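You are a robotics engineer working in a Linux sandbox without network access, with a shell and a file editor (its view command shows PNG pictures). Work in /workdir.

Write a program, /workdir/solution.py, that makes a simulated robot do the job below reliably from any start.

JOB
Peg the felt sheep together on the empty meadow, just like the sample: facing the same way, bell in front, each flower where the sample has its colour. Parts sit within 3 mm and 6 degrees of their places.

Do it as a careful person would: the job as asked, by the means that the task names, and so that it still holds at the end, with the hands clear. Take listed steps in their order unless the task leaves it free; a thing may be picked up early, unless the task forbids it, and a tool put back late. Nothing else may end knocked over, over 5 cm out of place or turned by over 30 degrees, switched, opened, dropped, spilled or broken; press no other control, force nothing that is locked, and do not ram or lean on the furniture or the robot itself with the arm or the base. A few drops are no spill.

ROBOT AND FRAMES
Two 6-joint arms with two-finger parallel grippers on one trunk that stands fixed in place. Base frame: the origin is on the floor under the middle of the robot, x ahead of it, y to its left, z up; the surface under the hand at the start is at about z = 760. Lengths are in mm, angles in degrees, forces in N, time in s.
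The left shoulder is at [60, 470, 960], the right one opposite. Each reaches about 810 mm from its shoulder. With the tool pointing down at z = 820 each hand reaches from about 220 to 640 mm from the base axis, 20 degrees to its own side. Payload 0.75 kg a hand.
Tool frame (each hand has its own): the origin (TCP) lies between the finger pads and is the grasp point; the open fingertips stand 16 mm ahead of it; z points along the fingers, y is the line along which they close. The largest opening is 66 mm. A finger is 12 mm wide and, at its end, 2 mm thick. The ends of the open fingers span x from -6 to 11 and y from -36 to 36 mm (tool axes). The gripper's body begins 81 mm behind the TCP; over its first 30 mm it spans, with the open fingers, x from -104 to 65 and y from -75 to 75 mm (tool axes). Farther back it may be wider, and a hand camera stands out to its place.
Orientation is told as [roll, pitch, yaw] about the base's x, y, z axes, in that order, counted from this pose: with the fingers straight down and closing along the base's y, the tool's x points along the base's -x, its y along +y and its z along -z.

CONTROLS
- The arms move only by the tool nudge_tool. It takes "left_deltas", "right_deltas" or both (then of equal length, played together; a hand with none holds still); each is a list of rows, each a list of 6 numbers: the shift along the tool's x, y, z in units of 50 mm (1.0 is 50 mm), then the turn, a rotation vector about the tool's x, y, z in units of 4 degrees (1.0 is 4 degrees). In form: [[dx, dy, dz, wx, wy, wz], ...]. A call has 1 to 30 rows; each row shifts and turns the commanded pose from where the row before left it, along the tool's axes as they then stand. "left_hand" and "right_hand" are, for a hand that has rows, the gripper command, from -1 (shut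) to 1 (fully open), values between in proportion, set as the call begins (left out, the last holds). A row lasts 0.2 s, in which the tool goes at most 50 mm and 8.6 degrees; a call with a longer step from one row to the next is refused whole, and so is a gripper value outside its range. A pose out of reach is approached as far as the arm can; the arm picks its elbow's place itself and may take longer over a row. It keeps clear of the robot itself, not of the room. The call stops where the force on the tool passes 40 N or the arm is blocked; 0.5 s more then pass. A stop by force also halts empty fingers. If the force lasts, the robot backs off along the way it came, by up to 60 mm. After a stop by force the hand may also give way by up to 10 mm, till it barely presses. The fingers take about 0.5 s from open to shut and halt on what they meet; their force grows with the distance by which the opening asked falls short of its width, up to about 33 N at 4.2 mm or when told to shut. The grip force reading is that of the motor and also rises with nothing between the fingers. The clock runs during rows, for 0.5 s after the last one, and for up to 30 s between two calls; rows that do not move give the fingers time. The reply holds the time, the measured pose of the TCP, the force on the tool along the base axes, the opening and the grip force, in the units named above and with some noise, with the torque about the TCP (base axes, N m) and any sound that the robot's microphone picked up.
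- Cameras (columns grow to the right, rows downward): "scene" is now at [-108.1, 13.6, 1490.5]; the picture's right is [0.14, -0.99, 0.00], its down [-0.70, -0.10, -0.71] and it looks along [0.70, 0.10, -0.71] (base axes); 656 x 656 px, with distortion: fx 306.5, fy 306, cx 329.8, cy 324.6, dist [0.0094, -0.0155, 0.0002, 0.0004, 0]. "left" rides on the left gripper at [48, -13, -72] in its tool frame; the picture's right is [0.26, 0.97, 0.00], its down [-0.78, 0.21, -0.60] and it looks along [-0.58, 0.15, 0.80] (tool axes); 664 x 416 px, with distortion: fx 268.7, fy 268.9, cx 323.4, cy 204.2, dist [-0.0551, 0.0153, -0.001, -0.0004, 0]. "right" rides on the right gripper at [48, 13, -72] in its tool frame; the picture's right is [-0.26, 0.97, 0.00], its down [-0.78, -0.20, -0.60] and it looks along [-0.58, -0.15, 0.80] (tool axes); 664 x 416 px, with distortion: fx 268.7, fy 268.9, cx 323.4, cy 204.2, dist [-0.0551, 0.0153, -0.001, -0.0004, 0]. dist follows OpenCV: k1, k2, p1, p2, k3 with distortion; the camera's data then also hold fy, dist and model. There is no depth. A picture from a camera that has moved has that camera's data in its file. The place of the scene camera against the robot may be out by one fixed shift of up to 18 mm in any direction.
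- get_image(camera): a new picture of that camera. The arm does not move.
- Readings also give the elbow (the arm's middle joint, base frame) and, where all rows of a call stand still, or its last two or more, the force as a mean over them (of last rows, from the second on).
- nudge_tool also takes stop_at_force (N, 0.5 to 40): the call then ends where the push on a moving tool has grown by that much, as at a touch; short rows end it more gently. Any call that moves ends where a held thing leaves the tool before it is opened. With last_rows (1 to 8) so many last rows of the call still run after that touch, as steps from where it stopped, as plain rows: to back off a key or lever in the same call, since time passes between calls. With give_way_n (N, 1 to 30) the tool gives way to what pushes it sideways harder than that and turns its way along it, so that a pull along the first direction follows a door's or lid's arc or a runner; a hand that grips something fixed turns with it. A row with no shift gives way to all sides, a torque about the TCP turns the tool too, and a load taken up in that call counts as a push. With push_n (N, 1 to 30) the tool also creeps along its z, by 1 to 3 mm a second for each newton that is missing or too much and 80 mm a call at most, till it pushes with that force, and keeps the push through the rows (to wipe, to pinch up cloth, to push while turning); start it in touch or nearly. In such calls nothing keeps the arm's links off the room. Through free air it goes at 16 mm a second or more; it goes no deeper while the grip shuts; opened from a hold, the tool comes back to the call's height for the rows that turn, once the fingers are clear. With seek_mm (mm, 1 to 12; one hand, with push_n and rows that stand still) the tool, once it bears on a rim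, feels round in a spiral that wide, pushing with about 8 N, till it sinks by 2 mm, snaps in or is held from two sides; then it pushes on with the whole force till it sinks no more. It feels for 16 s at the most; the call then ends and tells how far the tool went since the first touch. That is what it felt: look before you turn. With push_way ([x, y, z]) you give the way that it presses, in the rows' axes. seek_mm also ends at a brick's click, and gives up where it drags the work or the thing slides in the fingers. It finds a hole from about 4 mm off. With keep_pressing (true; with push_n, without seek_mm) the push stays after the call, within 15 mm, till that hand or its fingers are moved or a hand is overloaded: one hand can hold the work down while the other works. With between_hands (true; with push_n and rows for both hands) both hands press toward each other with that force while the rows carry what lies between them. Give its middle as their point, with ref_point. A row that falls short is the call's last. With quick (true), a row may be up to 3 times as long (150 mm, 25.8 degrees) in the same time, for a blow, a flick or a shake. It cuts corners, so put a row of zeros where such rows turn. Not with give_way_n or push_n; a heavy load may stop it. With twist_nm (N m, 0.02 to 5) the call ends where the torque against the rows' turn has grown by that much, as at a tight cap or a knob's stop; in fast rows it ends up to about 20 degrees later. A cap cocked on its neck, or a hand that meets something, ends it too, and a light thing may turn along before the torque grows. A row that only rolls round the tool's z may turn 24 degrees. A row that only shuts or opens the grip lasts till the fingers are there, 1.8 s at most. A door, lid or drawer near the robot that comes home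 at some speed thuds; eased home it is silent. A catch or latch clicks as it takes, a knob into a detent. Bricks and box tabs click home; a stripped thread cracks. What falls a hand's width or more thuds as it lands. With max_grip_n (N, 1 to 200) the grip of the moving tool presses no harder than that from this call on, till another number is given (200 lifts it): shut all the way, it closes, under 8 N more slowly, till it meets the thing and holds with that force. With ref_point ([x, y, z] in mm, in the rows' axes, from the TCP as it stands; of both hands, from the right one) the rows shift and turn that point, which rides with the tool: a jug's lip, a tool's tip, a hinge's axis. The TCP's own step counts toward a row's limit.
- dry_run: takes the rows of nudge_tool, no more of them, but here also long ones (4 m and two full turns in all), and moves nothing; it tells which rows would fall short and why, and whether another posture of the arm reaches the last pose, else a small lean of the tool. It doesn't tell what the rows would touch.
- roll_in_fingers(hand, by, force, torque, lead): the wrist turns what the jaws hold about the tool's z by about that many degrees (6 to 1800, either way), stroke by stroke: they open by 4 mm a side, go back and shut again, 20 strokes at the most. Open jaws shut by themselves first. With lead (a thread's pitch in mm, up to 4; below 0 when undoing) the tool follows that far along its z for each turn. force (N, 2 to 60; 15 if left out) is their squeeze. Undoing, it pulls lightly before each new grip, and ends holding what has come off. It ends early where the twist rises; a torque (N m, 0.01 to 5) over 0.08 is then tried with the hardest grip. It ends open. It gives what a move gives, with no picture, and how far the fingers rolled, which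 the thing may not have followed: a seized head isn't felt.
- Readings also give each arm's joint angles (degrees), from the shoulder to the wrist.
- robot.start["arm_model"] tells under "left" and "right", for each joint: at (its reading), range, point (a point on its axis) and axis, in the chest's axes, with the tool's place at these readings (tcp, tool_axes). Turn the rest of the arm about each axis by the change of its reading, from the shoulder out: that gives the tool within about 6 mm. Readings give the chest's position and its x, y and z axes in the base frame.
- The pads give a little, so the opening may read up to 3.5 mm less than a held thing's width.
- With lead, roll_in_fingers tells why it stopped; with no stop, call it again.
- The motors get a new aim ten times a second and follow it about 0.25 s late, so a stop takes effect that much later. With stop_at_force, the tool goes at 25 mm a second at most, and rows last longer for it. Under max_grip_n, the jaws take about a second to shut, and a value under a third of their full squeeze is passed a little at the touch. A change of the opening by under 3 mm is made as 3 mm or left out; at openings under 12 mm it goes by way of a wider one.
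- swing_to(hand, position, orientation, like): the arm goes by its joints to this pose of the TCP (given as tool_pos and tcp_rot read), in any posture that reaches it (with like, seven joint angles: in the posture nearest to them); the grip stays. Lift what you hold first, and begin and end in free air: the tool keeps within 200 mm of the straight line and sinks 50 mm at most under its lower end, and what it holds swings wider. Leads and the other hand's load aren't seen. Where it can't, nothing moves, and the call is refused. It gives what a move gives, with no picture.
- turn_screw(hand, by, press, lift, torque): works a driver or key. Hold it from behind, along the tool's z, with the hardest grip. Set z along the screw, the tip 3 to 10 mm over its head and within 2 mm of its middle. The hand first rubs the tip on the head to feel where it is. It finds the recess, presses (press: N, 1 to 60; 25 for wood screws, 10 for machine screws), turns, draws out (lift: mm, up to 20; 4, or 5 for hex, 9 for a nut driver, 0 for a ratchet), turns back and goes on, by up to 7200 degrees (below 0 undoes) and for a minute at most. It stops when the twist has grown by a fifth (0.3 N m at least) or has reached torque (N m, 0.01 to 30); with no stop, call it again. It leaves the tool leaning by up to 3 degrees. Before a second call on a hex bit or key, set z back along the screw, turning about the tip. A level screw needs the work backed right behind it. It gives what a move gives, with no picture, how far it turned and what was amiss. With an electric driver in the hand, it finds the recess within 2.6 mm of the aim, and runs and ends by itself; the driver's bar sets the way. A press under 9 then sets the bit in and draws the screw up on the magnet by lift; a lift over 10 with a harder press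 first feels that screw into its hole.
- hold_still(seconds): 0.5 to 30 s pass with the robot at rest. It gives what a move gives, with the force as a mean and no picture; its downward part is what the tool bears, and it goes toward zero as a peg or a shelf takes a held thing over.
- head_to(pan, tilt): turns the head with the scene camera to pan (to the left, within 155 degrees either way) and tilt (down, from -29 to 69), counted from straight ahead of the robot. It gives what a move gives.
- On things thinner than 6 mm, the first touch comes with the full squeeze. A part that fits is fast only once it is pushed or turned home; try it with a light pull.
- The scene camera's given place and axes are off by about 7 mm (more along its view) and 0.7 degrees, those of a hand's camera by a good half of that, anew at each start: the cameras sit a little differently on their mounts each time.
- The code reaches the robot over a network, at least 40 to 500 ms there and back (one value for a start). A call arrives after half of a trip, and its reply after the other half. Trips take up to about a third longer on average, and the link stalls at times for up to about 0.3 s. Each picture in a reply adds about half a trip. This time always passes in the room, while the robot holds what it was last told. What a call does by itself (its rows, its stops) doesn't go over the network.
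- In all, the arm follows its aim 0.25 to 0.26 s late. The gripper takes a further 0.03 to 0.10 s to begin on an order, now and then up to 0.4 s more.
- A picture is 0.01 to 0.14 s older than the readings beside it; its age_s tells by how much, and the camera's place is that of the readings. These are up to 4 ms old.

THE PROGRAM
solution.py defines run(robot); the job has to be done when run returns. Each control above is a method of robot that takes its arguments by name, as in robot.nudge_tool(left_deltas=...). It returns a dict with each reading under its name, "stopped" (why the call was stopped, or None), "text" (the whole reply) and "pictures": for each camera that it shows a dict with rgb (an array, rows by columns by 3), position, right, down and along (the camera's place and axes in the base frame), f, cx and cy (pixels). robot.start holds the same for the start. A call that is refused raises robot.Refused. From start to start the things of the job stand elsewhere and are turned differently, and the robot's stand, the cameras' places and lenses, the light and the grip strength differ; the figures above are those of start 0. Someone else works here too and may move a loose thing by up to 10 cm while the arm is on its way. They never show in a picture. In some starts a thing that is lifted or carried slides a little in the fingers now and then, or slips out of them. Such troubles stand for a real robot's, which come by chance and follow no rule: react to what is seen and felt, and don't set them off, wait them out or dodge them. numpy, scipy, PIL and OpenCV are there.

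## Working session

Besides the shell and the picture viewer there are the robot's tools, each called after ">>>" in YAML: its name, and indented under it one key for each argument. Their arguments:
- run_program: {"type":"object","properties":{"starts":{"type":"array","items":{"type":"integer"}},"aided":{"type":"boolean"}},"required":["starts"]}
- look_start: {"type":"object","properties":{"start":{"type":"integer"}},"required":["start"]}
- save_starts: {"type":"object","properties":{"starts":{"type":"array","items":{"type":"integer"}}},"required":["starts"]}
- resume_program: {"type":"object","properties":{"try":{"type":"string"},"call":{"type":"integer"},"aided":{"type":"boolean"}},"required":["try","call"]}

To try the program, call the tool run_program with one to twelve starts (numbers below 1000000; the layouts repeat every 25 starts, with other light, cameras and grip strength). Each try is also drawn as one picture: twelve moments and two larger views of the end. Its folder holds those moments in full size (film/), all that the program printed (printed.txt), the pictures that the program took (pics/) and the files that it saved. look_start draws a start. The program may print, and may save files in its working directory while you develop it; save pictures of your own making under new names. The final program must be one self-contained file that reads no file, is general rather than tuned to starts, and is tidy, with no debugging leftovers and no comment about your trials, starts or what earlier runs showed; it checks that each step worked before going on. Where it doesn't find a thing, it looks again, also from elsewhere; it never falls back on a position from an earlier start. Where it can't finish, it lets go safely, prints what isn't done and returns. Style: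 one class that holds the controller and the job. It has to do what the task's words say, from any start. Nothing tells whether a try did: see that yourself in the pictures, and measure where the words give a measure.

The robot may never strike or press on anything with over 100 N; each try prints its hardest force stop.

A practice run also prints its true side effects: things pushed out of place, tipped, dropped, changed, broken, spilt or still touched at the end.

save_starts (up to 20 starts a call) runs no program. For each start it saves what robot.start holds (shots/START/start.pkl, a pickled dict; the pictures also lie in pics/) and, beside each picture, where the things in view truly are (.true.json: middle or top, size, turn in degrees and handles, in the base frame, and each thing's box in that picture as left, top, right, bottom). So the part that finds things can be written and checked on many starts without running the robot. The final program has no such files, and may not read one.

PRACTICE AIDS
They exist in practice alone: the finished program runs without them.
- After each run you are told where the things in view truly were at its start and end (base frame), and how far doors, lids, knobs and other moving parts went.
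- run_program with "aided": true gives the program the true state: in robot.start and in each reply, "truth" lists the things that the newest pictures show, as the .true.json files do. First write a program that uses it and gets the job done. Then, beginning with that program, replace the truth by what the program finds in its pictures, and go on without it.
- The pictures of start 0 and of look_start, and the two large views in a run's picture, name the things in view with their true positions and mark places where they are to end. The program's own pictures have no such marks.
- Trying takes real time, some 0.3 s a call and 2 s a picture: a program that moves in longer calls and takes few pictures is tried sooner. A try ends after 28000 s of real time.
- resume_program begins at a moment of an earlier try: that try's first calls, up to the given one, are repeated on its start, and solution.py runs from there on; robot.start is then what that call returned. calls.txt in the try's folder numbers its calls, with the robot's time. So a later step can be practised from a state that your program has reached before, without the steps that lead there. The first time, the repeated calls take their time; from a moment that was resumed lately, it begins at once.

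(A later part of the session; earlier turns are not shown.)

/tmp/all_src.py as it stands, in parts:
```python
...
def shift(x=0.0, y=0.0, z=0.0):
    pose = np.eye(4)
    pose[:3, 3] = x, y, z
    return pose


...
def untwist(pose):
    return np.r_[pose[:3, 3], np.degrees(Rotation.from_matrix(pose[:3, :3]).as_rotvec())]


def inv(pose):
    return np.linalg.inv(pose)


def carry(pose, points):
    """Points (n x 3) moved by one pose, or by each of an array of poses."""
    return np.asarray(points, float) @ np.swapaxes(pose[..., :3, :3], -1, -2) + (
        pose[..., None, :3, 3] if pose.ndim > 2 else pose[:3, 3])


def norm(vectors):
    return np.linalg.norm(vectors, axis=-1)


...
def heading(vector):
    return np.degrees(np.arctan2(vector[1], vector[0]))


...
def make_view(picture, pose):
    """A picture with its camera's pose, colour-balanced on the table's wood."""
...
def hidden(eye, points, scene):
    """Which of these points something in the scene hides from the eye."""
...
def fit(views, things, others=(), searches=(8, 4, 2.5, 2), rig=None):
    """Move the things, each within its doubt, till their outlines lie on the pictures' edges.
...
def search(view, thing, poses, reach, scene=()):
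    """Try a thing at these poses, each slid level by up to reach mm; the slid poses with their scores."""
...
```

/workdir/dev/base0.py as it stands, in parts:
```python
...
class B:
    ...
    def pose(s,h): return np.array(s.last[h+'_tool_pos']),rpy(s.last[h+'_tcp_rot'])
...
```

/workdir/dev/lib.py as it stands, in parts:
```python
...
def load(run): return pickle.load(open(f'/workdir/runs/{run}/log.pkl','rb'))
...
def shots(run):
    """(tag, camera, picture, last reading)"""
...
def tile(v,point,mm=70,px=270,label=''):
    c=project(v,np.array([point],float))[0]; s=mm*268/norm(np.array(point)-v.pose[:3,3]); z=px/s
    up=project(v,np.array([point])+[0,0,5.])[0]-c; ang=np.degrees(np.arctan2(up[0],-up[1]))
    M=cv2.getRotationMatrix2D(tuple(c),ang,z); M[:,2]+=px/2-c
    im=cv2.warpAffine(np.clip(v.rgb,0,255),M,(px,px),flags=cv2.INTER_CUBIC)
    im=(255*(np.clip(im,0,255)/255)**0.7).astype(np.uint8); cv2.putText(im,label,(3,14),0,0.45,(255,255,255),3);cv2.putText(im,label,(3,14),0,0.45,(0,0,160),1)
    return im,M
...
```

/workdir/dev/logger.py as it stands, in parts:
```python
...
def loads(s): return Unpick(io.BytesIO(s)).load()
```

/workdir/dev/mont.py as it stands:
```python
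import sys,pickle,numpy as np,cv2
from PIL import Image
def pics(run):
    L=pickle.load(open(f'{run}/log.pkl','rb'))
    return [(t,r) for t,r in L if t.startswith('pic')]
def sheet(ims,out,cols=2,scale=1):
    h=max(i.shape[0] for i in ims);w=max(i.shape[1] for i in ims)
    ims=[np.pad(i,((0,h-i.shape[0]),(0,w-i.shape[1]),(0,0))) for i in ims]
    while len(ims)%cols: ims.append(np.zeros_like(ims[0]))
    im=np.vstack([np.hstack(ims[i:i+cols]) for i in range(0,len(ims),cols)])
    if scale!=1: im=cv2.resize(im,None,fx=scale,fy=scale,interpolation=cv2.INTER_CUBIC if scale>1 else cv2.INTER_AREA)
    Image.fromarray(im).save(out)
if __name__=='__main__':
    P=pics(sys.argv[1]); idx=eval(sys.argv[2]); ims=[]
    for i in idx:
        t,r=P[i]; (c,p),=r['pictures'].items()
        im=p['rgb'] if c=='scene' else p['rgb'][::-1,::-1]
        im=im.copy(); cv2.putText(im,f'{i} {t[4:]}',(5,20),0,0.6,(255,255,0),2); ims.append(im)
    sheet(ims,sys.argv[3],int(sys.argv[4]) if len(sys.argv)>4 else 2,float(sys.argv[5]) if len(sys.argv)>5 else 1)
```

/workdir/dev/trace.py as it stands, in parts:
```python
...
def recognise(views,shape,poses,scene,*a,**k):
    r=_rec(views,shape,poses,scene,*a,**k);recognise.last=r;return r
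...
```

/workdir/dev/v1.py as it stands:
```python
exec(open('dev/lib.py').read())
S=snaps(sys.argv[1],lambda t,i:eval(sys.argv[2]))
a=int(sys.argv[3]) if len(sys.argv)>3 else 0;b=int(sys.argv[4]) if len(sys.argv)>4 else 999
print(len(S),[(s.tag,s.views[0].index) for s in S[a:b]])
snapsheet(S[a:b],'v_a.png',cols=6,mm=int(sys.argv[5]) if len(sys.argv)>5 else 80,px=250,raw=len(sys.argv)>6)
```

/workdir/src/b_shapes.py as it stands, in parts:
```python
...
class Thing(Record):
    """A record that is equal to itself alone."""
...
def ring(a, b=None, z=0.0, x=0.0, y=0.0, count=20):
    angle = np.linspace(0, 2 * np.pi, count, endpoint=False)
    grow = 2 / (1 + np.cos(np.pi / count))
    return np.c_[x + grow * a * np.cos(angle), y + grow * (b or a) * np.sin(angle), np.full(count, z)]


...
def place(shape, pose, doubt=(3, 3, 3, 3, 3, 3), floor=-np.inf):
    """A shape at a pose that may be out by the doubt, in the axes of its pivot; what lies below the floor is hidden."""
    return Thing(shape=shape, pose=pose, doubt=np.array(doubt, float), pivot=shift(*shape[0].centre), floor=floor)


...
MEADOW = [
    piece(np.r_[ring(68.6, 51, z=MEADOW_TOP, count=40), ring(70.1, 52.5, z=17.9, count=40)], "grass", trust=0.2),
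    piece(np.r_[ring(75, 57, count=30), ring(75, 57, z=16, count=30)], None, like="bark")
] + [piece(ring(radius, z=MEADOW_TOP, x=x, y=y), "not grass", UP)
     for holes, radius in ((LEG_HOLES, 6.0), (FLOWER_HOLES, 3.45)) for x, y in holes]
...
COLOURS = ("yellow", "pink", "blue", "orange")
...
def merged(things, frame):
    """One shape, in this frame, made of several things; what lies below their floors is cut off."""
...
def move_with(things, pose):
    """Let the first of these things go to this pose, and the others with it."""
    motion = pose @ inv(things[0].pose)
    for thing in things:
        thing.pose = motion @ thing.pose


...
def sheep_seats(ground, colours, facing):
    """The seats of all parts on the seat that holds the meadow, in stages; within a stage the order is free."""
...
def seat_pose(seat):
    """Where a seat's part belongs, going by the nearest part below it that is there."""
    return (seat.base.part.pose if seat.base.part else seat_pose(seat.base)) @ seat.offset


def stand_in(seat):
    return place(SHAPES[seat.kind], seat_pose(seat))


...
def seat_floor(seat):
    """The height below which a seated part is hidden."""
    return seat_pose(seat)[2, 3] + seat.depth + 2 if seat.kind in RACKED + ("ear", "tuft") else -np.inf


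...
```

```bash
cd /workdir; cat > dev/n1.py <<'E'
import sys,re,glob
for f in sorted(glob.glob(f'/workdir/runs/{sys.argv[1]}*/notes.txt')):
    out=[];rub=0
    for l in open(f):
        if 'SEAT' in l: m=re.match(r'\[t(\d+) c(\d+)\] SEAT (\w+)',l);out.append(f'\n  c{m[2]} {m[3]}' if out and ('!' in out[-1] or 'STOCK' in out[-1]) else f'| c{m[2]} {m[3]}')
        elif ' pick ' in l: m=re.search(r'pick (\w+) (\w+) lean (\S+) w \S+ cost (\S+) (rest)?',l);out.append(f'{m[2][0].upper()}{m[3]}'+(f'~{m[1]}' if m[5] else ''))
        elif 'RUB' in l: out.append('r')
        elif 'DONE' in l: out.append(re.sub(r'\s+',' ',l[l.index('['):l.index(']')+1]))
        elif 'TROUBLE' in l: out.append('!'+l[8:].strip()[:70])
        elif 'moved' in l: out.append('MOVED')
        elif 'STOCK' in l: out.append(l[l.index('STOCK'):].strip().replace("'",''))
        elif 'END' in l or 'QUIT' in l or 'Error' in l or 'finished' in l or 'not done' in l: out.append(l.strip()[:150])
    print(f.split('/')[-2],' '.join(out).replace('r r','rr').replace('r r','rr'))
E
python3 dev/n1.py 019
```

```text
019_start0 STOCK ............... [] missing [] 
  c33 pink R25/25 rrrr [1.3 0.5] | c98 pink R25/25 r [0.4 1.3] | c132 blue R25/25 rr [0.8 0.4] | c179 yellow R25/25 r [0.7 1.9] | c212 orange L25/25 r [0.4 1.9] | c246 leg R25/25 r [0.6 0.5] | c281 leg R25/26 r [1.1 0.8] | c317 leg R35/35 r [1.2 0.3] | c351 leg R35/35 r [0.6 0.1] | c386 body L40/39 r [1.4 0.6] | c423 tuft R15/14 r [1.5 1.4] | c460 collar R20/19 r [0.5 3.5] | c494 head R20/19 r [1.4 1.8] | c529 ear L30/6~ear | c550 ear R25/25 r [2.3 7.6] | c587 ear L45/22~ear | c607 ear R15/45 rrr [1.7 9.3] | c661 tuft L50/50 r [0.3 0.5] the sheep is finished END 1440.9 2108.549708366394
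019_start11 STOCK ............... [(leg, 0.48), (leg, 0.44), (leg, 0.47)] missing [] 
  c32 leg L45/45 rr [0.5 0.4] | c79 leg R45/43 r [0.7 0.9] | c115 orange R35/35 r [0.1 1.5] | c149 blue R40/40 r [0.3 1.4] | c185 leg L35/35 r [0.4 0.4] | c221 leg L30/29 r [1.3 2. ] | c256 leg L35/33 rrr [0.7 1.2] | c315 pink L25/25 r [1. 4.5] | c351 yellow L20/20 r [1.4 2.6] | c386 body R0/2~body | c407 body L40/40 r [4.4 8. ] !the body part does not sit well STOCK .#######....... [(tuft, 0.49), (tuft, 0.48), (leg, 0.34)] missing [] 
  c467 leg !no leg part is in reach STOCK ..##..##....... [(body, 0.5), (tuft, 0.48), (tuft, 0.48), (leg, 0.45)] missing [] QUIT END 1089.7 1423.8108487129211
019_start2 STOCK ............... [(ear, 0.45)] missing [] 
  c34 yellow R40/40 r [0.3 0.2] | c67 pink R30/30 r [1.1 1. ] | c102 leg R25/25 r [0.6 0.5] | c136 leg R30/30 rrrr [0.2 1.9] | c206 blue R20/20 r [1. 2.4] | c240 orange R10/10 r [1.1 2.3] | c274 leg R35/35 r [0.4 0.2] | c309 leg R35/35 r [0.4 0.1] | c343 body R20/18 rr !the right arm cannot reach !the right arm cannot reach !the right arm cannot reach !the right arm cannot reach STOCK #########...... [(ear, 0.41)] missing [] 
  c411 tuft R30/28 r [1.8 0.7] | c444 collar R35/34 r [1.5 2. ] | c476 head R30/29 r [0.6 2. ] | c514 ear R39/47 !the right arm was stopped: stopped in row 9 (right hand): the held thi STOCK #########.##... [(tuft, 0.38), (ear, 0.34)] missing [] 
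  c551 tuft !no tuft part is in reach STOCK ############... [(ear, 0.48), (ear, 0.33)] missing [] 
  c573 ear R40/22 r [0.7 0.6] !the ear part does not sit well STOCK ############... [(ear, 0.41)] missing [] 
  c650 ear R30/14~ear | c670 ear L60/34 r [1.4 8.3] | c706 ear !no ear part is in reach STOCK #########.##... [(tuft, 0.38)] missing [] QUIT END 1732.2 2258.477096557617
019_start4 STOCK ............... [(leg, 0.45), (leg, 0.5), (leg, 0.47), (leg, 0.42)] missing [] 
  c32 yellow L35/35 rr [0.8 1.6] | c73 pink L25/25 rrrrr [0.1 0.1] !the pink part does not sit well STOCK #.............. [] missing [] 
  c177 pink !no pink part is in reach STOCK #.............. [] missing [] 
  c199 pink !no pink part is in reach STOCK #.............. [] missing [] 
  c221 pink !no pink part is in reach STOCK #.............. [] missing [] 
  c243 pink !no pink part is in reach STOCK #.............. [] missing [] 
  c265 pink !no pink part is in reach STOCK #.............. [] missing [] 
  c287 pink !no pink part is in reach STOCK #.............. [] missing [] QUIT END 776.1 925.7097189426422
019_start5 STOCK ............... [(leg, 0.45), (leg, 0.46)] missing [] 
  c33 orange R0/1 r [0.7 0.4] | c65 blue R0/1 r [0.5 2.1] | c96 pink R0/1 r [1.7 2. ] | c132 yellow R5/4 rr [1.7 2.9] | c175 leg R0/1 !the right arm has no free way r [2.1 3.1] STOCK ####........... [(leg, 0.48), (tuft, 0.46), (leg, 0.5)] missing [] 
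  c234 leg R0/1 r [1. 2.5] | c270 leg R0/1 r [1.3 0.8] | c307 leg R0/1 r [2.7 0.2] | c343 leg R0/2 !the right arm has no free way r [2.3 2.8] STOCK #######........ [(tuft, 0.46), (leg, 0.44)] missing [] 
  c404 leg R0/1 !the right arm has no free way r [1. 1.1] STOCK #######........ [(tuft, 0.48), (leg, 0.5)] missing [] 
  c461 leg R0/0 !the right arm has no free way r [1.2 0.8] STOCK #######........ [(tuft, 0.5)] missing [] 
  c517 leg R0/0 !the right arm has no free way r [1.8 1.2] STOCK #######........ [(tuft, 0.48), (leg, 0.5)] missing [] 
  c573 leg R0/1 !the right arm has no free way rrr [3.3 3.4] STOCK #######........ [(tuft, 0.47), (leg, 0.33)] missing [] 
  c653 leg !no leg part is in reach STOCK #######........ [(tuft, 0.48), (leg, 0.34)] missing [] QUIT END 1454.2 1965.8999149799347
019_start6 STOCK ............... [(leg, 0.44), (leg, 0.46), (leg, 0.43), (ear, 0.48)] missing [] 
  c32 yellow L45/45 r [0.5 1.8] | c68 leg R35/35 r [0.5 0.2] | c104 leg R35/35 r [0.5 1.3] | c143 pink L35/35 r [1.4 2.6] | c178 blue R30/30 r [0.8 2.5] | c214 leg R30/31 r [0.3 0.5] | c251 leg R35/36 r [1. 1.1] | c288 orange R20/20 rr [0.7 1.9] | c330 body R25/25 r [2.5 1.3] | c365 tuft L45/45 r [2. 1.1] | c401 collar R0/1~collar !the collar part has nowhere to go STOCK ##########..... [(ear, 0.47), (tuft, 0.48)] missing [] 
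  c447 collar R40/39 r [1. 1.8] | c485 head R40/39 r [1. 2.3] | c520 ear L55/29 r [2.4 8.8] | c558 ear L60/31~ear | c583 ear R15/18~ear | c607 ear R30/15~ear | c630 ear R30/12~ear | c650 ear R30/8~ear | c673 ear R30/13~ear QUIT END 1595.5 2212.393431186676
```

View /workdir/runs/019_start0/film.png

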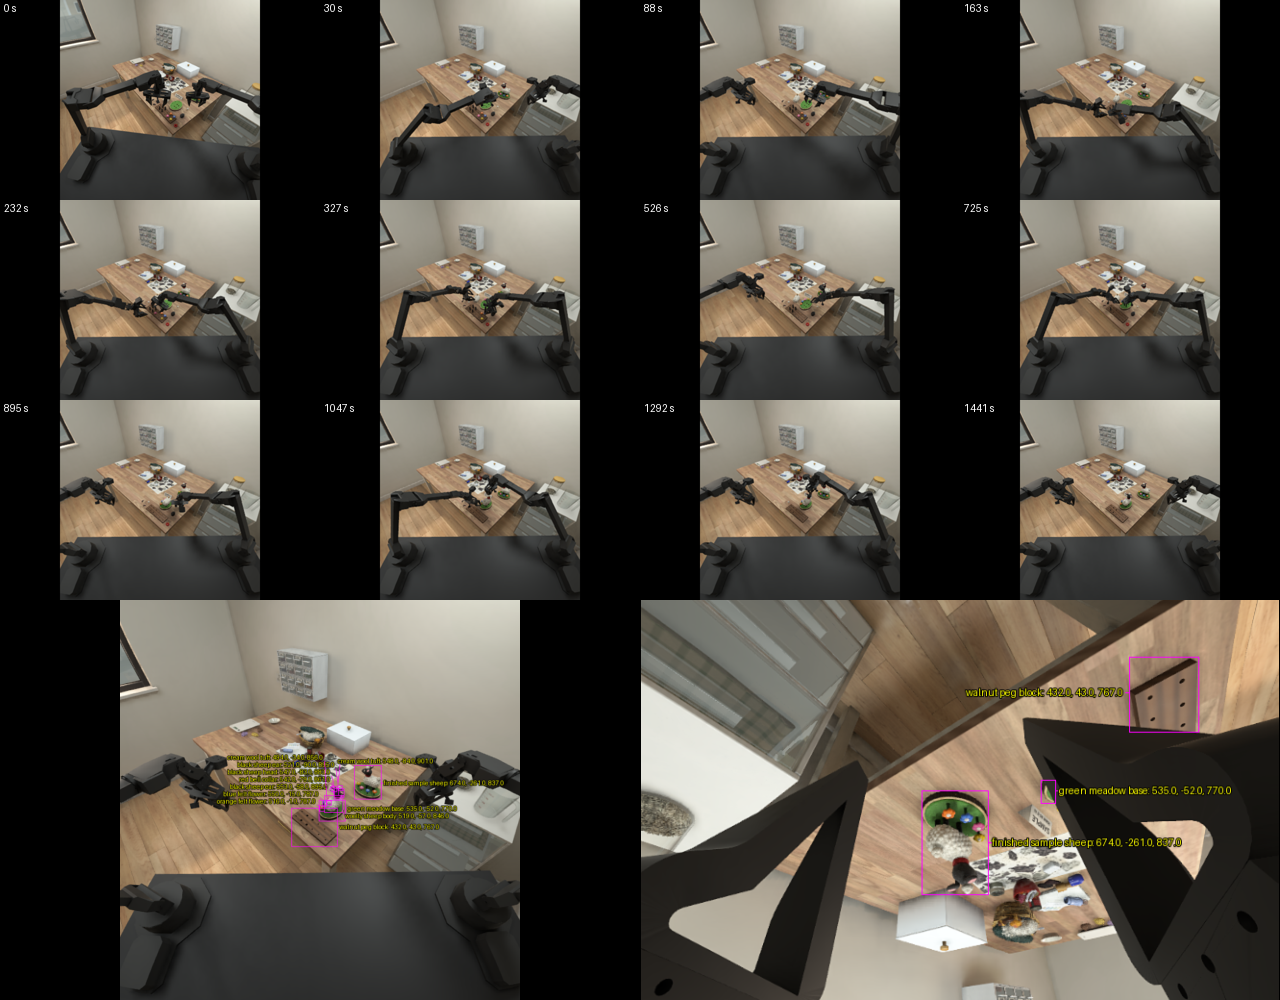

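```bash
cd /workdir; cat > dev/tr.py <<'E'
exec(open('dev/lib.py').read())
L=load(sys.argv[1]);c=int(sys.argv[2]) if len(sys.argv)>2 else len(L);T={}
for k,(t,r) in enumerate(L[:c]):
    for x in r.get('truth') or []:
        if len(sys.argv)<4 or sys.argv[3] in x['name']: T[(x['name'],tuple(np.round(np.array(x['centre'])/8)))]=(k+1,x)
for k,x in sorted(T.values(),key=lambda v:v[0]):
    if k>c-int(sys.argv[4] if len(sys.argv)>4 else 12): print(k,x['name'],x['centre'],'yaw',x['yaw'],'tilt',x['tilt'],x.get('foot_top_z'),x.get('size'))
E
OMP_NUM_THREADS=1 python3 dev/tr.py 019_start0; sed -n '/SEAT ear/,$p' runs/019_start0/notes.txt | cut -c1-170
```

```text
701 blue felt flower [550.0, -15.0, 787.0] yaw 138.0 tilt 0 [766.0, 809.0] [23.0, 23.0, 43.0]
701 yellow felt flower [582.0, -80.0, 787.0] yaw 137.0 tilt 0 [766.0, 809.0] [23.0, 23.0, 43.0]
701 orange felt flower [516.0, -1.0, 787.0] yaw -104.0 tilt 0 [766.0, 809.0] [23.0, 23.0, 43.0]
701 black sheep leg [541.0, -62.0, 794.0] yaw -164.0 tilt 0 [766.0, 822.0] [11.0, 11.0, 56.0]
701 black sheep leg [498.0, -52.0, 794.0] yaw -146.0 tilt 0 [766.0, 822.0] [11.0, 11.0, 56.0]
701 black sheep leg [513.0, -36.0, 794.0] yaw -178.0 tilt 0 [766.0, 822.0] [11.0, 11.0, 56.0]
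701 green meadow base [535.0, -52.0, 770.0] yaw 137.0 tilt 0 [760.0, 780.0] [150.0, 114.0, 20.0]
701 black sheep leg [525.0, -78.0, 794.0] yaw -140.0 tilt 1 [766.0, 822.0] [11.0, 11.0, 56.0]
701 pink felt flower [577.0, -43.0, 787.0] yaw 136.0 tilt 0 [766.0, 809.0] [23.0, 23.0, 43.0]
701 woolly sheep body [519.0, -57.0, 846.0] yaw 137.0 tilt 0 [810.0, 882.0] [90.0, 56.0, 72.0]
701 cream wool tuft [494.0, -34.0, 856.0] yaw -12.0 tilt 0 [842.0, 871.0] [20.0, 20.0, 29.0]
701 red bell collar [542.0, -79.0, 861.0] yaw 137.0 tilt 0 [857.0, 866.0] [38.0, 30.0, 9.0]
701 black sheep head [547.0, -83.0, 883.0] yaw 136.0 tilt 0 [866.0, 900.0] [57.0, 36.0, 34.0]
701 black sheep ear [553.0, -58.0, 895.0] yaw -45.0 tilt 8 [883.0, 907.0] [16.0, 30.0, 20.0]
701 black sheep ear [521.0, -90.0, 895.0] yaw 136.0 tilt 12 [882.0, 908.0] [16.0, 30.0, 20.0]
701 cream wool tuft [548.0, -84.0, 901.0] yaw 88.0 tilt 0 [887.0, 916.0] [20.0, 20.0, 29.0]
[t1077 c529] SEAT ear 12 try 1
[t1077 c529]  pick ear left lean 30/6 w 15.6 cost 3.5 rest [520. 180. 762.]
  spot r 0.39 m 0.54 n 92 [ 0.5 -1.1  0.3 -0.5  2.5  0.6]
  spot r 0.32 m 0.47 n 111 [ 0.2 -0.2 -0.  -0.2  1.2 -1. ]
   edge [-0.4  0.8 -2.7] dz -2.0 F [0.2, 0.2, -0.6]
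   edge [ 0.5 -0.3 -1. ] dz 0.0 F [0.5, -0.3, 0.7]
[t1098 c538]   grip 15.0 6.9 F [-0.2, -0.1, -0.2] q [ 29.  58.  49.  11.  78. -32.]
  hold [-0.2 -0.2  1.1  3.   2.  -0.8] 15.0
  onward 4.0 (array([326., -57., 763.]), False)
   edge [ 2.  -4.3  8.8] dz -4.0 F [-1.9, 3.0, 3.4]
[t1125 c550] SEAT ear 12 try 2
[t1125 c550]  pick ear right lean 25/25 w 15.6 cost 1.1  [333. -57. 763.]
  spot r 0.55 m 0.85 n 101 [-1.   0.5  0.4  0.9 -1.5 -0.2]
  spot r 0.55 m 0.85 n 113 [-0.4 -0.4  0.4 -0.6  0.4  0.3]
   edge [1.  1.4 2. ] dz -2.0 F [1.2, 1.7, -0.4]
   edge [ 0.4 -0.3  0.9] dz 0.0 F [0.4, 0.5, -1.3]
[t1158 c562]   grip 14.4 7.2 F [0.3, 0.4, -0.5] q [ 63.  34.  99. -34.  33.  71.]
  hold [-0.4  0.5  0.5  2.6 -1.1 -1.1] 14.4
  onward 0.4 None
  view 1.0
[t1183 c572]   meas m 0.83 n 102 seat [ 0.1 -1.9  0.9  1.1 -0.1 -0.1] hand [-0.5 -0.2  2.5  0.7 -2.1 -0.3] rel [-2.   2.3  3.3  0.5 -1.3  0.2]
[t1186 c575]   meas m 0.82 n 87 seat [ 0.1 -0.3 -0.2  0.   0.1 -0.2] hand [-0.  -0.   0.3  0.5  0.2 -0.2] rel [ 0.6 -1.4  1.5 -0.7 -0.6 -0. ]
   edge [1.3 0.6 2.7] dz 0.0 F [1.2, 0.6, 0.7]
   RUB ear (2.5, 4.0) calls 1 [-1.3 -2.7 -8.8] F [-1.6, -1.4, -0.1] sag [ 0.2 -0.7 -0.9 -0.2  0.2  0.3]
[t1192 c580]   meas m 0.81 n 60 seat [-1.4 -3.1  0.1  1.5  0.4  0.2] hand [ 0.3 -0.1 -0.1  2.2  8.8 -0.7] rel [  0.3  -2.   -7.2 -11.3  -4.4  -0.8]
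   edge [0.5 1.  0.6] dz -1.2 F [2.5, 1.4, 1.5]
[t1203 c587]   meas m 0.84 n 114 seat [ 1.7  3.3  0.1 -1.1 -0.4  0.5] rel [-0.5 -0.2 -0.3 -7.6  0.2 -0.4]
  DONE ear [2.3 7.6] m 0.84
[t1203 c587] SEAT ear 13 try 1
[t1203 c587]  pick ear left lean 45/22 w 15.6 cost 4.5 rest [576. 197. 761.]
  spot r 0.67 m 0.86 n 91 [-0.4 -0.3  2.9  1.6  0.6  1.2]
  spot r 0.67 m 0.83 n 105 [0.1 0.  0.1 0.4 0.  0.1]
   edge [-0.5  0.  -1.1] dz -2.0 F [0.7, -0.6, -0.2]
[t1221 c595]   grip 15.0 5.7 F [0.1, -0.4, -0.3] q [22. 53. 61. 19. 54. -8.]
  hold [-0.3 -0.2  0.9 -1.3  8.  -1. ] 15.0
  onward 4.2 (array([370., -71., 763.]), False)
   edge [0.1 0.1 3.5] dz -4.0 F [-1.4, 2.3, 0.7]
[t1249 c607] SEAT ear 13 try 2
[t1249 c607]  pick ear right lean 15/45 w 15.6 cost 1.4  [370. -71. 764.]
  spot r 0.74 m 0.98 n 117 [ 2.4 -3.   0.3  0.6 -0.6  1.1]
  spot r 0.74 m 0.98 n 126 [-0.2  0.  -0.7  0.2  0.   0.2]
   edge [ 0.4 -0.3  0.3] dz -2.0 F [0.4, -1.1, 0.2]
[t1280 c617]   grip 15.0 7.1 F [0.1, 0.7, 0.2] q [  33.   46.   86.   53.   62. -103.]
  hold [-0.1  0.4  0.6 -0.6 -0.5 -0.3] 15.0
  onward 0.3 None
  view 0.9
[t1304 c627]   meas m 0.57 n 84 seat [ 0.1 -2.8  1.   1.6  0.1 -0.1] hand [-0.9 -0.   1.4  0.4  3.2 -0.5] rel [ 2.  -1.7  6.6  4.4  1.6  0.4]
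[t1307 c630]   meas m 0.52 n 76 seat [ 0.1  0.   0.1  0.3 -0.6  0.5] hand [-0.2 -0.1  0.3  0.3  1.5  0.3] rel [ 0.2 -0.8  2.5  2.1 -0.2 -1.1]
   edge [-1.  -1.1 -1.8] dz 0.0 F [-0.7, -0.5, -0.6]
   RUB ear (2.5, 4.0) calls 1 [ 0.5 -0.4 -2.5] F [1.4, 0.3, 0.2] sag [ 0.3 -1.1 -1.1 -0.3  0.2  0.5]
[t1313 c635]   meas m 0.48 n 68 seat [-0.5 -1.1  0.1 -0.6  0.5 -0.1] hand [ 0.   0.2 -0.6  0.   0.5  0.4] rel [-0.1 -0.8 -2.1  2.3 -0.2 -1.4]
[t1318 c639]   meas m 0.60 n 80 seat [ 0.7  1.1 -0.6  0.3 -1.   0.3] hand [ 0.  -0.1  0.6  0.5 -1.  -0.6] rel [ 0.1  0.4  6.2 -0.1  0.  -0.1]
   edge [-0.3 -0.2  0.7] dz 0.0 F [-0.8, -1.0, -0.7]
   RUB ear (2.5, 4.0) calls 1 [ 1.1 -0.  -1.4] F [2.3, 0.9, -0.2] sag [ 0.3 -1.  -0.9 -0.3 -0.   0.3]
[t1324 c644]   meas m 0.53 n 69 seat [ 0.1 -0.3  1.1  0.3  1.6  0.6] hand [ 0.3 -0.1 -0.5 -0.2 -2.  -0.7] rel [-0.4 -0.7 -1.8 -2.5  1.7  0.3]
[t1331 c649]   meas m 0.59 n 76 seat [-0.6 -0.1 -0.9 -0.2 -0.9  0.3] hand [-0.2 -0.1  0.3  0.4 -1.5 -0.5] rel [-0.4 -1.5  5.9 -1.1 -0.3  0.2]
   edge [-0.6 -0.1 -0.3] dz 0.0 F [-3.2, -2.3, -0.5]
   RUB ear (2.0, 6.0) calls 1 [ 0.7 -0.5 -8.6] F [0.3, 0.8, 0.5] sag [ 0.2 -0.9 -0.7 -0.3 -0.4  0.4]
[t1336 c654]   meas m 0.59 n 70 seat [ 1.7  0.1 -0.2  0.3  0.3  0.6] hand [ 0.  -0.3 -0.   0.1 -6.4  0.3] rel [ 0.  -0.3 -7.1 -6.3  0.1 -0.6]
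   edge [ 0.4 -0.   0.6] dz -1.2 F [-2.4, -1.7, 1.7]
[t1347 c661]   meas m 0.80 n 80 seat [-1.   0.6 -0.9 -0.6 -0.1 -0.7] rel [ 0.5 -0.5  1.1 -9.3  0.   0.4]
  DONE ear [1.7 9.3] m 0.80
[t1347 c661] SEAT tuft 14 try 1
[t1347 c661]  pick tuft left lean 50/50 w 19.4 cost 4.2  [564. 127. 761.]
  spot r 0.54 m 0.76 n 87 [ 0.5 -3.1 -0.7 -1.3  0.8  1.4]
  spot r 0.47 m 0.63 n 109 [-0.1  0.2  0.8  0.3 -0.3  0.3]
   edge [ 0.4 -0.2  1.5] dz -2.0 F [-0.1, 1.0, 0.9]
   edge [-0.1  0.  -0.8] dz 0.0 F [-0.6, -0.5, -0.5]
[t1369 c670]   grip 18.6 6.5 F [-1.4, 0.6, 0.6] q [  21.   49.   81.   79.   39. -107.]
  hold [ 0.5 -0.1 -0.1 -0.3  3.8 -1. ] 18.6
  onward 3.6 None
  view 0.7
[t1402 c682]   meas m 0.59 n 157 seat [ 0.8 -2.  -0.   0.3  0.8 -0.2] hand [ 0.3  0.  -0.1 -0.2 -1.  -0.4] rel [   3.7   -3.7    7.3   -1.4    1.  -104.3]
[t1405 c685]   meas m 0.56 n 155 seat [-0.4 -0.1  0.2 -0.  -0.5 -0. ] hand [ 0.2 -0.  -0.4 -0.3  0.5 -0.4] rel [   0.2    1.3    4.     1.4   -0.3 -104.6]
   edge [ 0.5 -1.4 -0.7] dz 0.0 F [2.5, -3.4, -0.8]
   RUB tuft (2.5, 4.0) calls 1 [-1.4  0.6 -7.1] F [1.0, -0.7, -1.3] sag [ 0.2 -1.9  0.3 -0.4 -0.5  0.5]
[t1411 c690]   meas m 0.48 n 116 seat [ 0.3 -0.9 -0.7 -0.8 -1.  -2.5] hand [-0.6  0.1  0.8 -0.6 -1.9  0.2] rel [   0.6   -0.1   -6.5    1.4   -1.3 -101.7]
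   edge [-1.6  1.2 -2.1] dz -1.7 F [-1.3, 1.1, -0.8]
[t1422 c697]   meas m 0.84 n 90 seat [-0.4  0.9  0.   0.3 -0.   0.9] rel [  -0.3    0.1   -0.3   -0.     0.5 -105.4]
  DONE tuft [0.3 0.5] m 0.84
[t1422 c697] LETGO {'left': (65.6, False), 'right': (65.9, False)}
the sheep is finished
END 1440.9 2108.549708366394
```

```bash
cd /workdir; cat > dev/tr2.py <<'E'
exec(open('dev/lib.py').read())
L=load(sys.argv[1]);last={};a=int(sys.argv[3]) if len(sys.argv)>3 else 0;b=int(sys.argv[4]) if len(sys.argv)>4 else 9999;seen=set()
for k,(t,r) in enumerate(L):
    for x in r.get('truth') or []:
        if any(w in x['name'] for w in sys.argv[2].split(',')):
            key=(x['name'],tuple(x['centre']),x['yaw'],x['tilt'])
            if key not in seen and a<=k+1<=b: print(k+1,x['name'].split()[-1],x['centre'],'yaw',x['yaw'],'tilt',x['tilt'],x.get('foot_top_z'))
            seen.add(key)
E
OMP_NUM_THREADS=1 python3 dev/tr2.py 019_start0 ear 575; echo;  OMP_NUM_THREADS=1 python3 dev/tr2.py 019_start2 ear 510; echo; OMP_NUM_THREADS=1 python3 dev/tr2.py 019_start6 ear 540 570; OMP_NUM_THREADS=1 python3 dev/v1.py 019_start0 "i>=0 and t in ('left ear','left tuft')" 1 4 70 raw
```

```text
576 ear [554.0, -59.0, 909.0] yaw -44.0 tilt 2 [899.0, 920.0]
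577 ear [552.0, -61.0, 896.0] yaw -44.0 tilt 4 [885.0, 907.0]
578 ear [552.0, -62.0, 895.0] yaw -44.0 tilt 7 [883.0, 907.0]
579 ear [551.0, -62.0, 895.0] yaw -44.0 tilt 7 [883.0, 907.0]
581 ear [553.0, -60.0, 894.0] yaw -44.0 tilt 13 [881.0, 907.0]
582 ear [553.0, -58.0, 895.0] yaw -44.0 tilt 8 [883.0, 907.0]
595 ear [589.0, 192.0, 764.0] yaw -116.0 tilt 31 [747.0, 781.0]
596 ear [588.0, 192.0, 775.0] yaw -115.0 tilt 31 [758.0, 792.0]
597 ear [587.0, 193.0, 789.0] yaw -115.0 tilt 31 [772.0, 806.0]
599 ear [353.0, -56.0, 812.0] yaw -158.0 tilt 22 [797.0, 827.0]
600 ear [372.0, -87.0, 788.0] yaw -158.0 tilt 23 [772.0, 803.0]
601 ear [381.0, -84.0, 767.0] yaw -156.0 tilt 23 [752.0, 783.0]
602 ear [377.0, -85.0, 765.0] yaw -156.0 tilt 26 [749.0, 781.0]
603 ear [378.0, -85.0, 764.0] yaw -158.0 tilt 31 [746.0, 781.0]
618 ear [377.0, -85.0, 777.0] yaw -158.0 tilt 31 [760.0, 795.0]
619 ear [376.0, -86.0, 792.0] yaw -158.0 tilt 31 [775.0, 809.0]
621 ear [523.0, -87.0, 928.0] yaw 136.0 tilt 2 [917.0, 938.0]
622 ear [523.0, -87.0, 927.0] yaw 136.0 tilt 2 [917.0, 937.0]
623 ear [523.0, -88.0, 911.0] yaw 136.0 tilt 2 [901.0, 922.0]
624 ear [523.0, -88.0, 912.0] yaw 136.0 tilt 2 [902.0, 922.0]
628 ear [523.0, -90.0, 908.0] yaw 135.0 tilt 3 [897.0, 918.0]
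629 ear [523.0, -90.0, 907.0] yaw 135.0 tilt 3 [897.0, 918.0]
631 ear [522.0, -92.0, 905.0] yaw 135.0 tilt 3 [895.0, 916.0]
632 ear [555.0, -60.0, 895.0] yaw -44.0 tilt 9 [883.0, 908.0]
632 ear [525.0, -92.0, 902.0] yaw 135.0 tilt 3 [891.0, 912.0]
633 ear [554.0, -59.0, 895.0] yaw -44.0 tilt 8 [883.0, 907.0]
633 ear [524.0, -91.0, 903.0] yaw 135.0 tilt 3 [892.0, 913.0]
634 ear [554.0, -58.0, 895.0] yaw -45.0 tilt 10 [883.0, 907.0]
634 ear [524.0, -90.0, 903.0] yaw 135.0 tilt 3 [893.0, 914.0]
635 ear [555.0, -58.0, 895.0] yaw -45.0 tilt 10 [882.0, 907.0]
636 ear [524.0, -90.0, 912.0] yaw 136.0 tilt 3 [902.0, 923.0]
637 ear [523.0, -91.0, 910.0] yaw 137.0 tilt 5 [899.0, 922.0]
638 ear [522.0, -91.0, 910.0] yaw 137.0 tilt 5 [899.0, 921.0]
640 ear [523.0, -91.0, 907.0] yaw 137.0 tilt 5 [896.0, 918.0]
641 ear [555.0, -59.0, 895.0] yaw -44.0 tilt 9 [883.0, 908.0]
641 ear [525.0, -92.0, 902.0] yaw 137.0 tilt 7 [890.0, 914.0]
642 ear [555.0, -58.0, 895.0] yaw -44.0 tilt 10 [883.0, 907.0]
642 ear [525.0, -91.0, 903.0] yaw 137.0 tilt 7 [891.0, 915.0]
644 ear [525.0, -90.0, 903.0] yaw 137.0 tilt 7 [891.0, 915.0]
645 ear [525.0, -90.0, 906.0] yaw 137.0 tilt 7 [894.0, 918.0]
646 ear [523.0, -91.0, 912.0] yaw 137.0 tilt 5 [901.0, 923.0]
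647 ear [524.0, -91.0, 910.0] yaw 137.0 tilt 5 [899.0, 921.0]
648 ear [524.0, -90.0, 910.0] yaw 137.0 tilt 5 [899.0, 922.0]
649 ear [524.0, -90.0, 911.0] yaw 137.0 tilt 5 [899.0, 922.0]
650 ear [522.0, -91.0, 906.0] yaw 137.0 tilt 4 [895.0, 917.0]
651 ear [555.0, -58.0, 895.0] yaw -44.0 tilt 8 [883.0, 907.0]
651 ear [524.0, -91.0, 896.0] yaw 137.0 tilt 13 [883.0, 909.0]
655 ear [555.0, -58.0, 896.0] yaw -44.0 tilt 6 [885.0, 907.0]
655 ear [525.0, -91.0, 895.0] yaw 137.0 tilt 15 [881.0, 908.0]
656 ear [523.0, -91.0, 896.0] yaw 137.0 tilt 11 [883.0, 908.0]
687 ear [554.0, -59.0, 895.0] yaw -46.0 tilt 8 [883.0, 907.0]
687 ear [522.0, -91.0, 895.0] yaw 136.0 tilt 12 [882.0, 908.0]
688 ear [553.0, -58.0, 895.0] yaw -46.0 tilt 8 [883.0, 907.0]
688 ear [521.0, -90.0, 895.0] yaw 135.0 tilt 12 [882.0, 908.0]
691 ear [552.0, -57.0, 895.0] yaw -46.0 tilt 8 [883.0, 907.0]
691 ear [520.0, -89.0, 895.0] yaw 135.0 tilt 12 [882.0, 908.0]
692 ear [553.0, -58.0, 895.0] yaw -45.0 tilt 8 [883.0, 907.0]
692 ear [521.0, -90.0, 895.0] yaw 136.0 tilt 12 [882.0, 908.0]

523 ear [355.0, -92.0, 765.0] yaw 129.0 tilt 32 [747.0, 782.0]
524 ear [356.0, -90.0, 782.0] yaw 129.0 tilt 33 [764.0, 799.0]
525 ear [357.0, -90.0, 800.0] yaw 129.0 tilt 34 [782.0, 817.0]
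527 ear [376.0, -79.0, 766.0] yaw 63.0 tilt 72 [755.0, 777.0]
579 ear [377.0, -78.0, 768.0] yaw 53.0 tilt 60 [756.0, 780.0]
580 ear [378.0, -78.0, 769.0] yaw 50.0 tilt 53 [756.0, 782.0]
581 ear [377.0, -79.0, 769.0] yaw 50.0 tilt 53 [756.0, 782.0]
582 ear [372.0, -83.0, 766.0] yaw 53.0 tilt 72 [755.0, 777.0]
585 ear [380.0, -89.0, 771.0] yaw -165.0 tilt 160 [759.0, 783.0]
586 ear [377.0, -91.0, 779.0] yaw -165.0 tilt 159 [766.0, 791.0]
587 ear [373.0, -94.0, 785.0] yaw -165.0 tilt 158 [773.0, 797.0]
588 ear [373.0, -95.0, 786.0] yaw -165.0 tilt 158 [773.0, 798.0]
589 ear [454.0, -49.0, 973.0] yaw 136.0 tilt 135 [954.0, 992.0]
590 ear [606.0, -56.0, 977.0] yaw -16.0 tilt 128 [962.0, 992.0]
591 ear [607.0, -57.0, 936.0] yaw -14.0 tilt 131 [921.0, 951.0]
592 ear [609.0, -55.0, 924.0] yaw -15.0 tilt 130 [909.0, 939.0]
593 ear [609.0, -55.0, 923.0] yaw -15.0 tilt 130 [908.0, 938.0]
597 ear [606.0, -55.0, 917.0] yaw -14.0 tilt 132 [902.0, 932.0]
598 ear [611.0, -56.0, 922.0] yaw -15.0 tilt 131 [907.0, 937.0]
599 ear [611.0, -56.0, 922.0] yaw -14.0 tilt 131 [907.0, 937.0]
601 ear [610.0, -56.0, 921.0] yaw -15.0 tilt 131 [906.0, 936.0]
602 ear [612.0, -57.0, 914.0] yaw -14.0 tilt 131 [899.0, 928.0]
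603 ear [611.0, -55.0, 913.0] yaw -15.0 tilt 131 [899.0, 928.0]
606 ear [610.0, -57.0, 911.0] yaw -14.0 tilt 131 [896.0, 926.0]
607 ear [706.0, -104.0, 770.0] yaw -67.0 tilt 180 [760.0, 780.0]
658 ear [299.0, -39.0, 764.0] yaw 4.0 tilt 31 [747.0, 781.0]
659 ear [300.0, -36.0, 779.0] yaw 4.0 tilt 31 [762.0, 796.0]
660 ear [301.0, -34.0, 796.0] yaw 4.0 tilt 31 [779.0, 813.0]
662 ear [394.0, -59.0, 836.0] yaw -108.0 tilt 29 [820.0, 852.0]
663 ear [412.0, -85.0, 786.0] yaw -144.0 tilt 31 [769.0, 803.0]
664 ear [410.0, -85.0, 765.0] yaw -144.0 tilt 31 [748.0, 782.0]
665 ear [412.0, -83.0, 764.0] yaw -144.0 tilt 32 [746.0, 781.0]
666 ear [412.0, -83.0, 764.0] yaw -144.0 tilt 31 [746.0, 781.0]
682 ear [411.0, -83.0, 764.0] yaw -144.0 tilt 31 [747.0, 781.0]
683 ear [410.0, -83.0, 776.0] yaw -144.0 tilt 31 [759.0, 793.0]
684 ear [409.0, -85.0, 792.0] yaw -144.0 tilt 31 [775.0, 809.0]
686 ear [621.0, -60.0, 927.0] yaw -139.0 tilt 1 [917.0, 937.0]
687 ear [616.0, -64.0, 908.0] yaw -139.0 tilt 1 [898.0, 918.0]
688 ear [616.0, -64.0, 909.0] yaw -139.0 tilt 1 [899.0, 919.0]
692 ear [615.0, -64.0, 911.0] yaw -138.0 tilt 2 [900.0, 921.0]
693 ear [616.0, -64.0, 910.0] yaw -137.0 tilt 2 [900.0, 920.0]
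695 ear [615.0, -63.0, 906.0] yaw -138.0 tilt 3 [895.0, 917.0]
696 ear [615.0, -64.0, 901.0] yaw -138.0 tilt 3 [890.0, 911.0]
697 ear [616.0, -63.0, 901.0] yaw -138.0 tilt 4 [890.0, 912.0]
700 ear [616.0, -63.0, 900.0] yaw -138.0 tilt 4 [889.0, 911.0]
701 ear [616.0, -64.0, 896.0] yaw -138.0 tilt 11 [883.0, 909.0]

543 ear [618.0, -40.0, 904.0] yaw -141.0 tilt 1 [894.0, 914.0]
544 ear [619.0, -39.0, 908.0] yaw -141.0 tilt 1 [898.0, 918.0]
547 ear [619.0, -40.0, 910.0] yaw -141.0 tilt 0 [900.0, 920.0]
548 ear [620.0, -41.0, 902.0] yaw -141.0 tilt 7 [890.0, 914.0]
549 ear [619.0, -39.0, 899.0] yaw -141.0 tilt 9 [887.0, 911.0]
552 ear [619.0, -40.0, 897.0] yaw -141.0 tilt 9 [885.0, 909.0]
553 ear [619.0, -40.0, 895.0] yaw -140.0 tilt 9 [883.0, 907.0]
569 ear [631.0, 115.0, 764.0] yaw -128.0 tilt 32 [747.0, 782.0]
570 ear [632.0, 115.0, 780.0] yaw -128.0 tilt 32 [763.0, 797.0]
4 [('left ear', 185), ('left ear', 208), ('left tuft', 219)]
```

View /workdir/v_a.png

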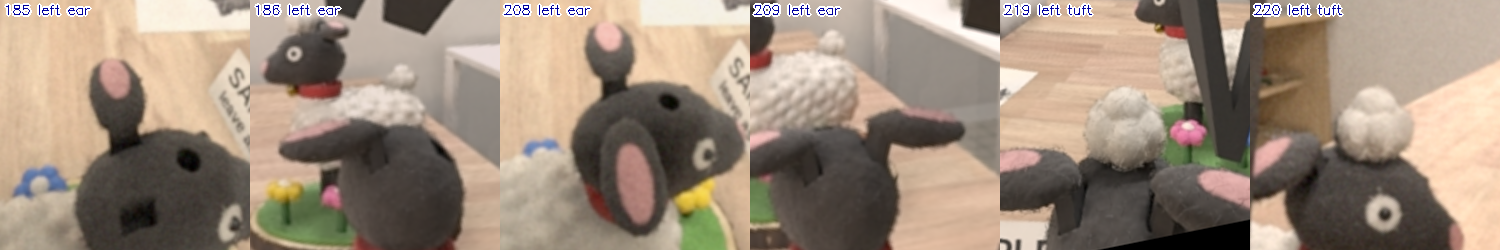

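```bash
cd /workdir; python3 -c "
import json;d=json.load(open('shots/0/pics/000_scene.true.json'));print([k for k in d]);print({k:v for k,v in d.items() if k!='things'});print([t for t in d['things'] if 'ear' in t['name'] or 'meadow' in t['name']])"; ls start0 start0/pics; ls runs/*/log.pkl | head -20; sed -n 9,21p dev/lib.py
```

```text
['time_s', 'things']
{'time_s': 0.0}
[{'name': 'green meadow base', 'centre': [534.0, -56.0, 770.0], 'size': [150.0, 114.0, 20.0], 'yaw': 136.0, 'tilt': 0, 'foot_top_z': [760.0, 780.0], 'box': [358, 329, 403, 365]}, {'name': 'black sheep ear', 'centre': [525.0, 167.0, 764.0], 'size': [16.0, 30.0, 20.0], 'yaw': -151.0, 'tilt': 31, 'foot_top_z': [746.0, 781.0], 'box': [305, 339, 315, 345]}, {'name': 'black sheep ear', 'centre': [590.0, 193.0, 764.0], 'size': [16.0, 30.0, 20.0], 'yaw': -115.0, 'tilt': 31, 'foot_top_z': [746.0, 781.0], 'box': [302, 324, 309, 331]}]
start0:
pics

start0/pics:
000_left.json
000_left.png
000_right.json
000_right.png
000_scene.json
000_scene.png
runs/004_start5/log.pkl
runs/005_start4/log.pkl
runs/005_start5/log.pkl
runs/006_start5/log.pkl
runs/007_start5/log.pkl
runs/008_start5/log.pkl
runs/009_start5/log.pkl
runs/010_start5/log.pkl
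runs/011_start5/log.pkl
runs/013_start0/log.pkl
runs/013_start1/log.pkl
runs/013_start10/log.pkl
runs/013_start11/log.pkl
runs/013_start2/log.pkl
runs/013_start3/log.pkl
runs/013_start4/log.pkl
runs/013_start5/log.pkl
runs/013_start6/log.pkl
runs/013_start7/log.pkl
runs/013_start8/log.pkl
def load(run): return pickle.load(open(f'/workdir/runs/{run}/log.pkl','rb'))
class Lazy(dict):
    def __init__(s,p,f): super().__init__(p);s.f=f
    def __missing__(s,k): return np.array(Image.open(s.f))[...,:3]
def shots(run):
    """(tag, camera, picture, last reading)"""
    out=[];last=None;L=load(run)
    F=sorted(glob.glob(f'/workdir/runs/{run}/pics/*.png'),key=lambda f:int(f.split('/')[-1].split('_')[0]));F=F[3:] if F[2].split('/')[-1][:3]==F[0].split('/')[-1][:3] else F
    for t,r in L:
        if t.startswith('pic'):
            (h,p),=r['pictures'].items(); out.append((t[4:],h,Lazy(p,F[len(out)]),last))
        elif 'left_tool_pos' in r: last=r
    return out
```

```bash
cd /workdir; cat > dev/v2.py <<'E'
exec(open('dev/lib.py').read())
T=[]
for run in sys.argv[1:]:
    b=loads(pickle.load(open(f'runs/{run}/states.pkl','rb'))[0][1])
    facing=heading(b.seats[8].offset[:2,0]);g=Thing(part=place(MEADOW,b.fixtures[0].pose));seats=sum(sheep_seats(g,COLOURS,facing),[])
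    H=seat_pose(seats[11]);mid=carry(H,(8,0,30));SH=shots(run);C=[]
    for e in pickle.load(open(f'/workdir/runs/{run}/extra.pkl','rb')):
        for d in e[1]:
            loc=carry(inv(d['pose']),mid)
            if loc[2]>0 and abs(loc[0]/loc[2])<0.9 and abs(loc[1]/loc[2])<0.6: C.append((norm(loc),d,e))
    got=[]
    for dist,d,e in sorted(C,key=lambda c:c[0])[:40]:
        v=make_view(SH[d['index']][2],d['pose']);v.fingers=[place(f['shape'],f['pose']) for f in d['fingers']]
        if any(norm(v.pose[:3,3]-p)<25 for p in got) or hidden(v.pose[:3,3],mid+ring(30,count=6),v.fingers+[place(t['shape'],t['pose']) for t in e[2]]).any(): continue
        got.append(v.pose[:3,3])
        parts=[stand_in(s) for s in seats[8:]]
        for p,s in zip(parts,seats[8:]): p.floor=seat_floor(s)
        whole=recognise([v],merged(parts[2:],H),[H],[],doubt=(5,5,5,1,1,2),reach=12)
        if whole.rating<.3: continue
        move_with([parts[3]]+parts[:3]+parts[4:],whole.pose)
        head,e1,e2=parts[3:6];head.doubt=np.array([1,1,1,.5,.5,1.]);e1.doubt=e2.doubt=np.array([.3,.3,1,10,3,3.]);e1.pivot=e2.pivot=shift(z=8)
        fit([v],[head,e1,e2],parts[:3]+parts[6:],(4,3,2,2))
        print(run,d['index'],round(dist),'az',round(heading(carry(inv(H),v.pose[:3,3]))),*[f'{untwist(inv(head.pose@s.offset)@p.pose).round(1)} sd{np.sqrt(p.spread[3,3]):.1f} m{p.match:.2f}' for p,s in ((e1,seats[12]),(e2,seats[13]))])
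        T.append(tile(v,mid,90,250,f'{run[-7:]} {d["index"]}')[0])
        if len(got)>3: break
sheet(T[:12],'v_a.png',6)
E
OMP_NUM_THREADS=1 python3 dev/v2.py 019_start0 019_start2 019_start6 019_start5
```

```text
019_start0 133 334 az -97 [ 0.1  0.   0.  -0.   0.   0.1] sd10.0 m0.00 [-0.1 -0.1 -0.1 -0.2  0.1  0. ] sd4.8 m0.90
019_start0 137 340 az -97 [ 0.1 -0.2 -0.  -1.7 -0.   0. ] sd8.5 m1.00 [-0.1 -0.3 -0.1 -2.3  0.1 -0.1] sd6.2 m0.89
019_start0 82 379 az -104 [ 0.1 -0.2  0.  -1.6 -0.   0.1] sd7.5 m1.00 [-0.1 -0.3 -0.1 -2.3  0.1 -0.2] sd5.6 m0.75
019_start2 224 309 az -80 [ 0.2 -0.2 -0.1 -2.1 -0.1 -0. ] sd5.0 m1.00 [-0.1 -0.1 -0.1  0.  -0.1  0. ] sd9.9 m0.20
019_start2 111 316 az -67 [ 0.2  0.6 -0.3  2.7 -0.  -0.3] sd4.2 m1.00 [-0.1 -0.2 -0.1  0.2 -0.   0.1] sd4.7 m1.00
019_start2 153 341 az -101 [ 0.  -0.2  0.  -2.2  0.1 -0. ] sd6.4 m0.75 [-0.1 -0.3  0.4 -1.8  0.1  0.5] sd2.5 m0.81
019_start2 196 369 az -73 [ 0.1  0.2 -0.1  0.7 -0.1  0.1] sd5.0 m1.00 [-0.1 -0.  -0.4  0.2  0.4 -0.5] sd2.7 m0.85
019_start6 125 345 az -69 [ 0.   0.1 -0.   0.9 -0.3  0.5] sd5.0 m1.00 [ 0.  -0.4 -0.3 -3.   0.1 -0.2] sd5.9 m1.00
019_start6 144 410 az -95 [ 0.1 -0.1 -0.1 -0.9 -0.  -0.1] sd7.3 m0.67 [-0.1 -0.2 -0.1 -1.2 -0.2  0.4] sd6.4 m0.60
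019_start5 165 549 az -138 [-0.1  0.8  0.2  4.6 -0.   0.2] sd5.4 m1.00 [0.1 0.7 0.2 5.7 0.  0.1] sd4.6 m0.75
```

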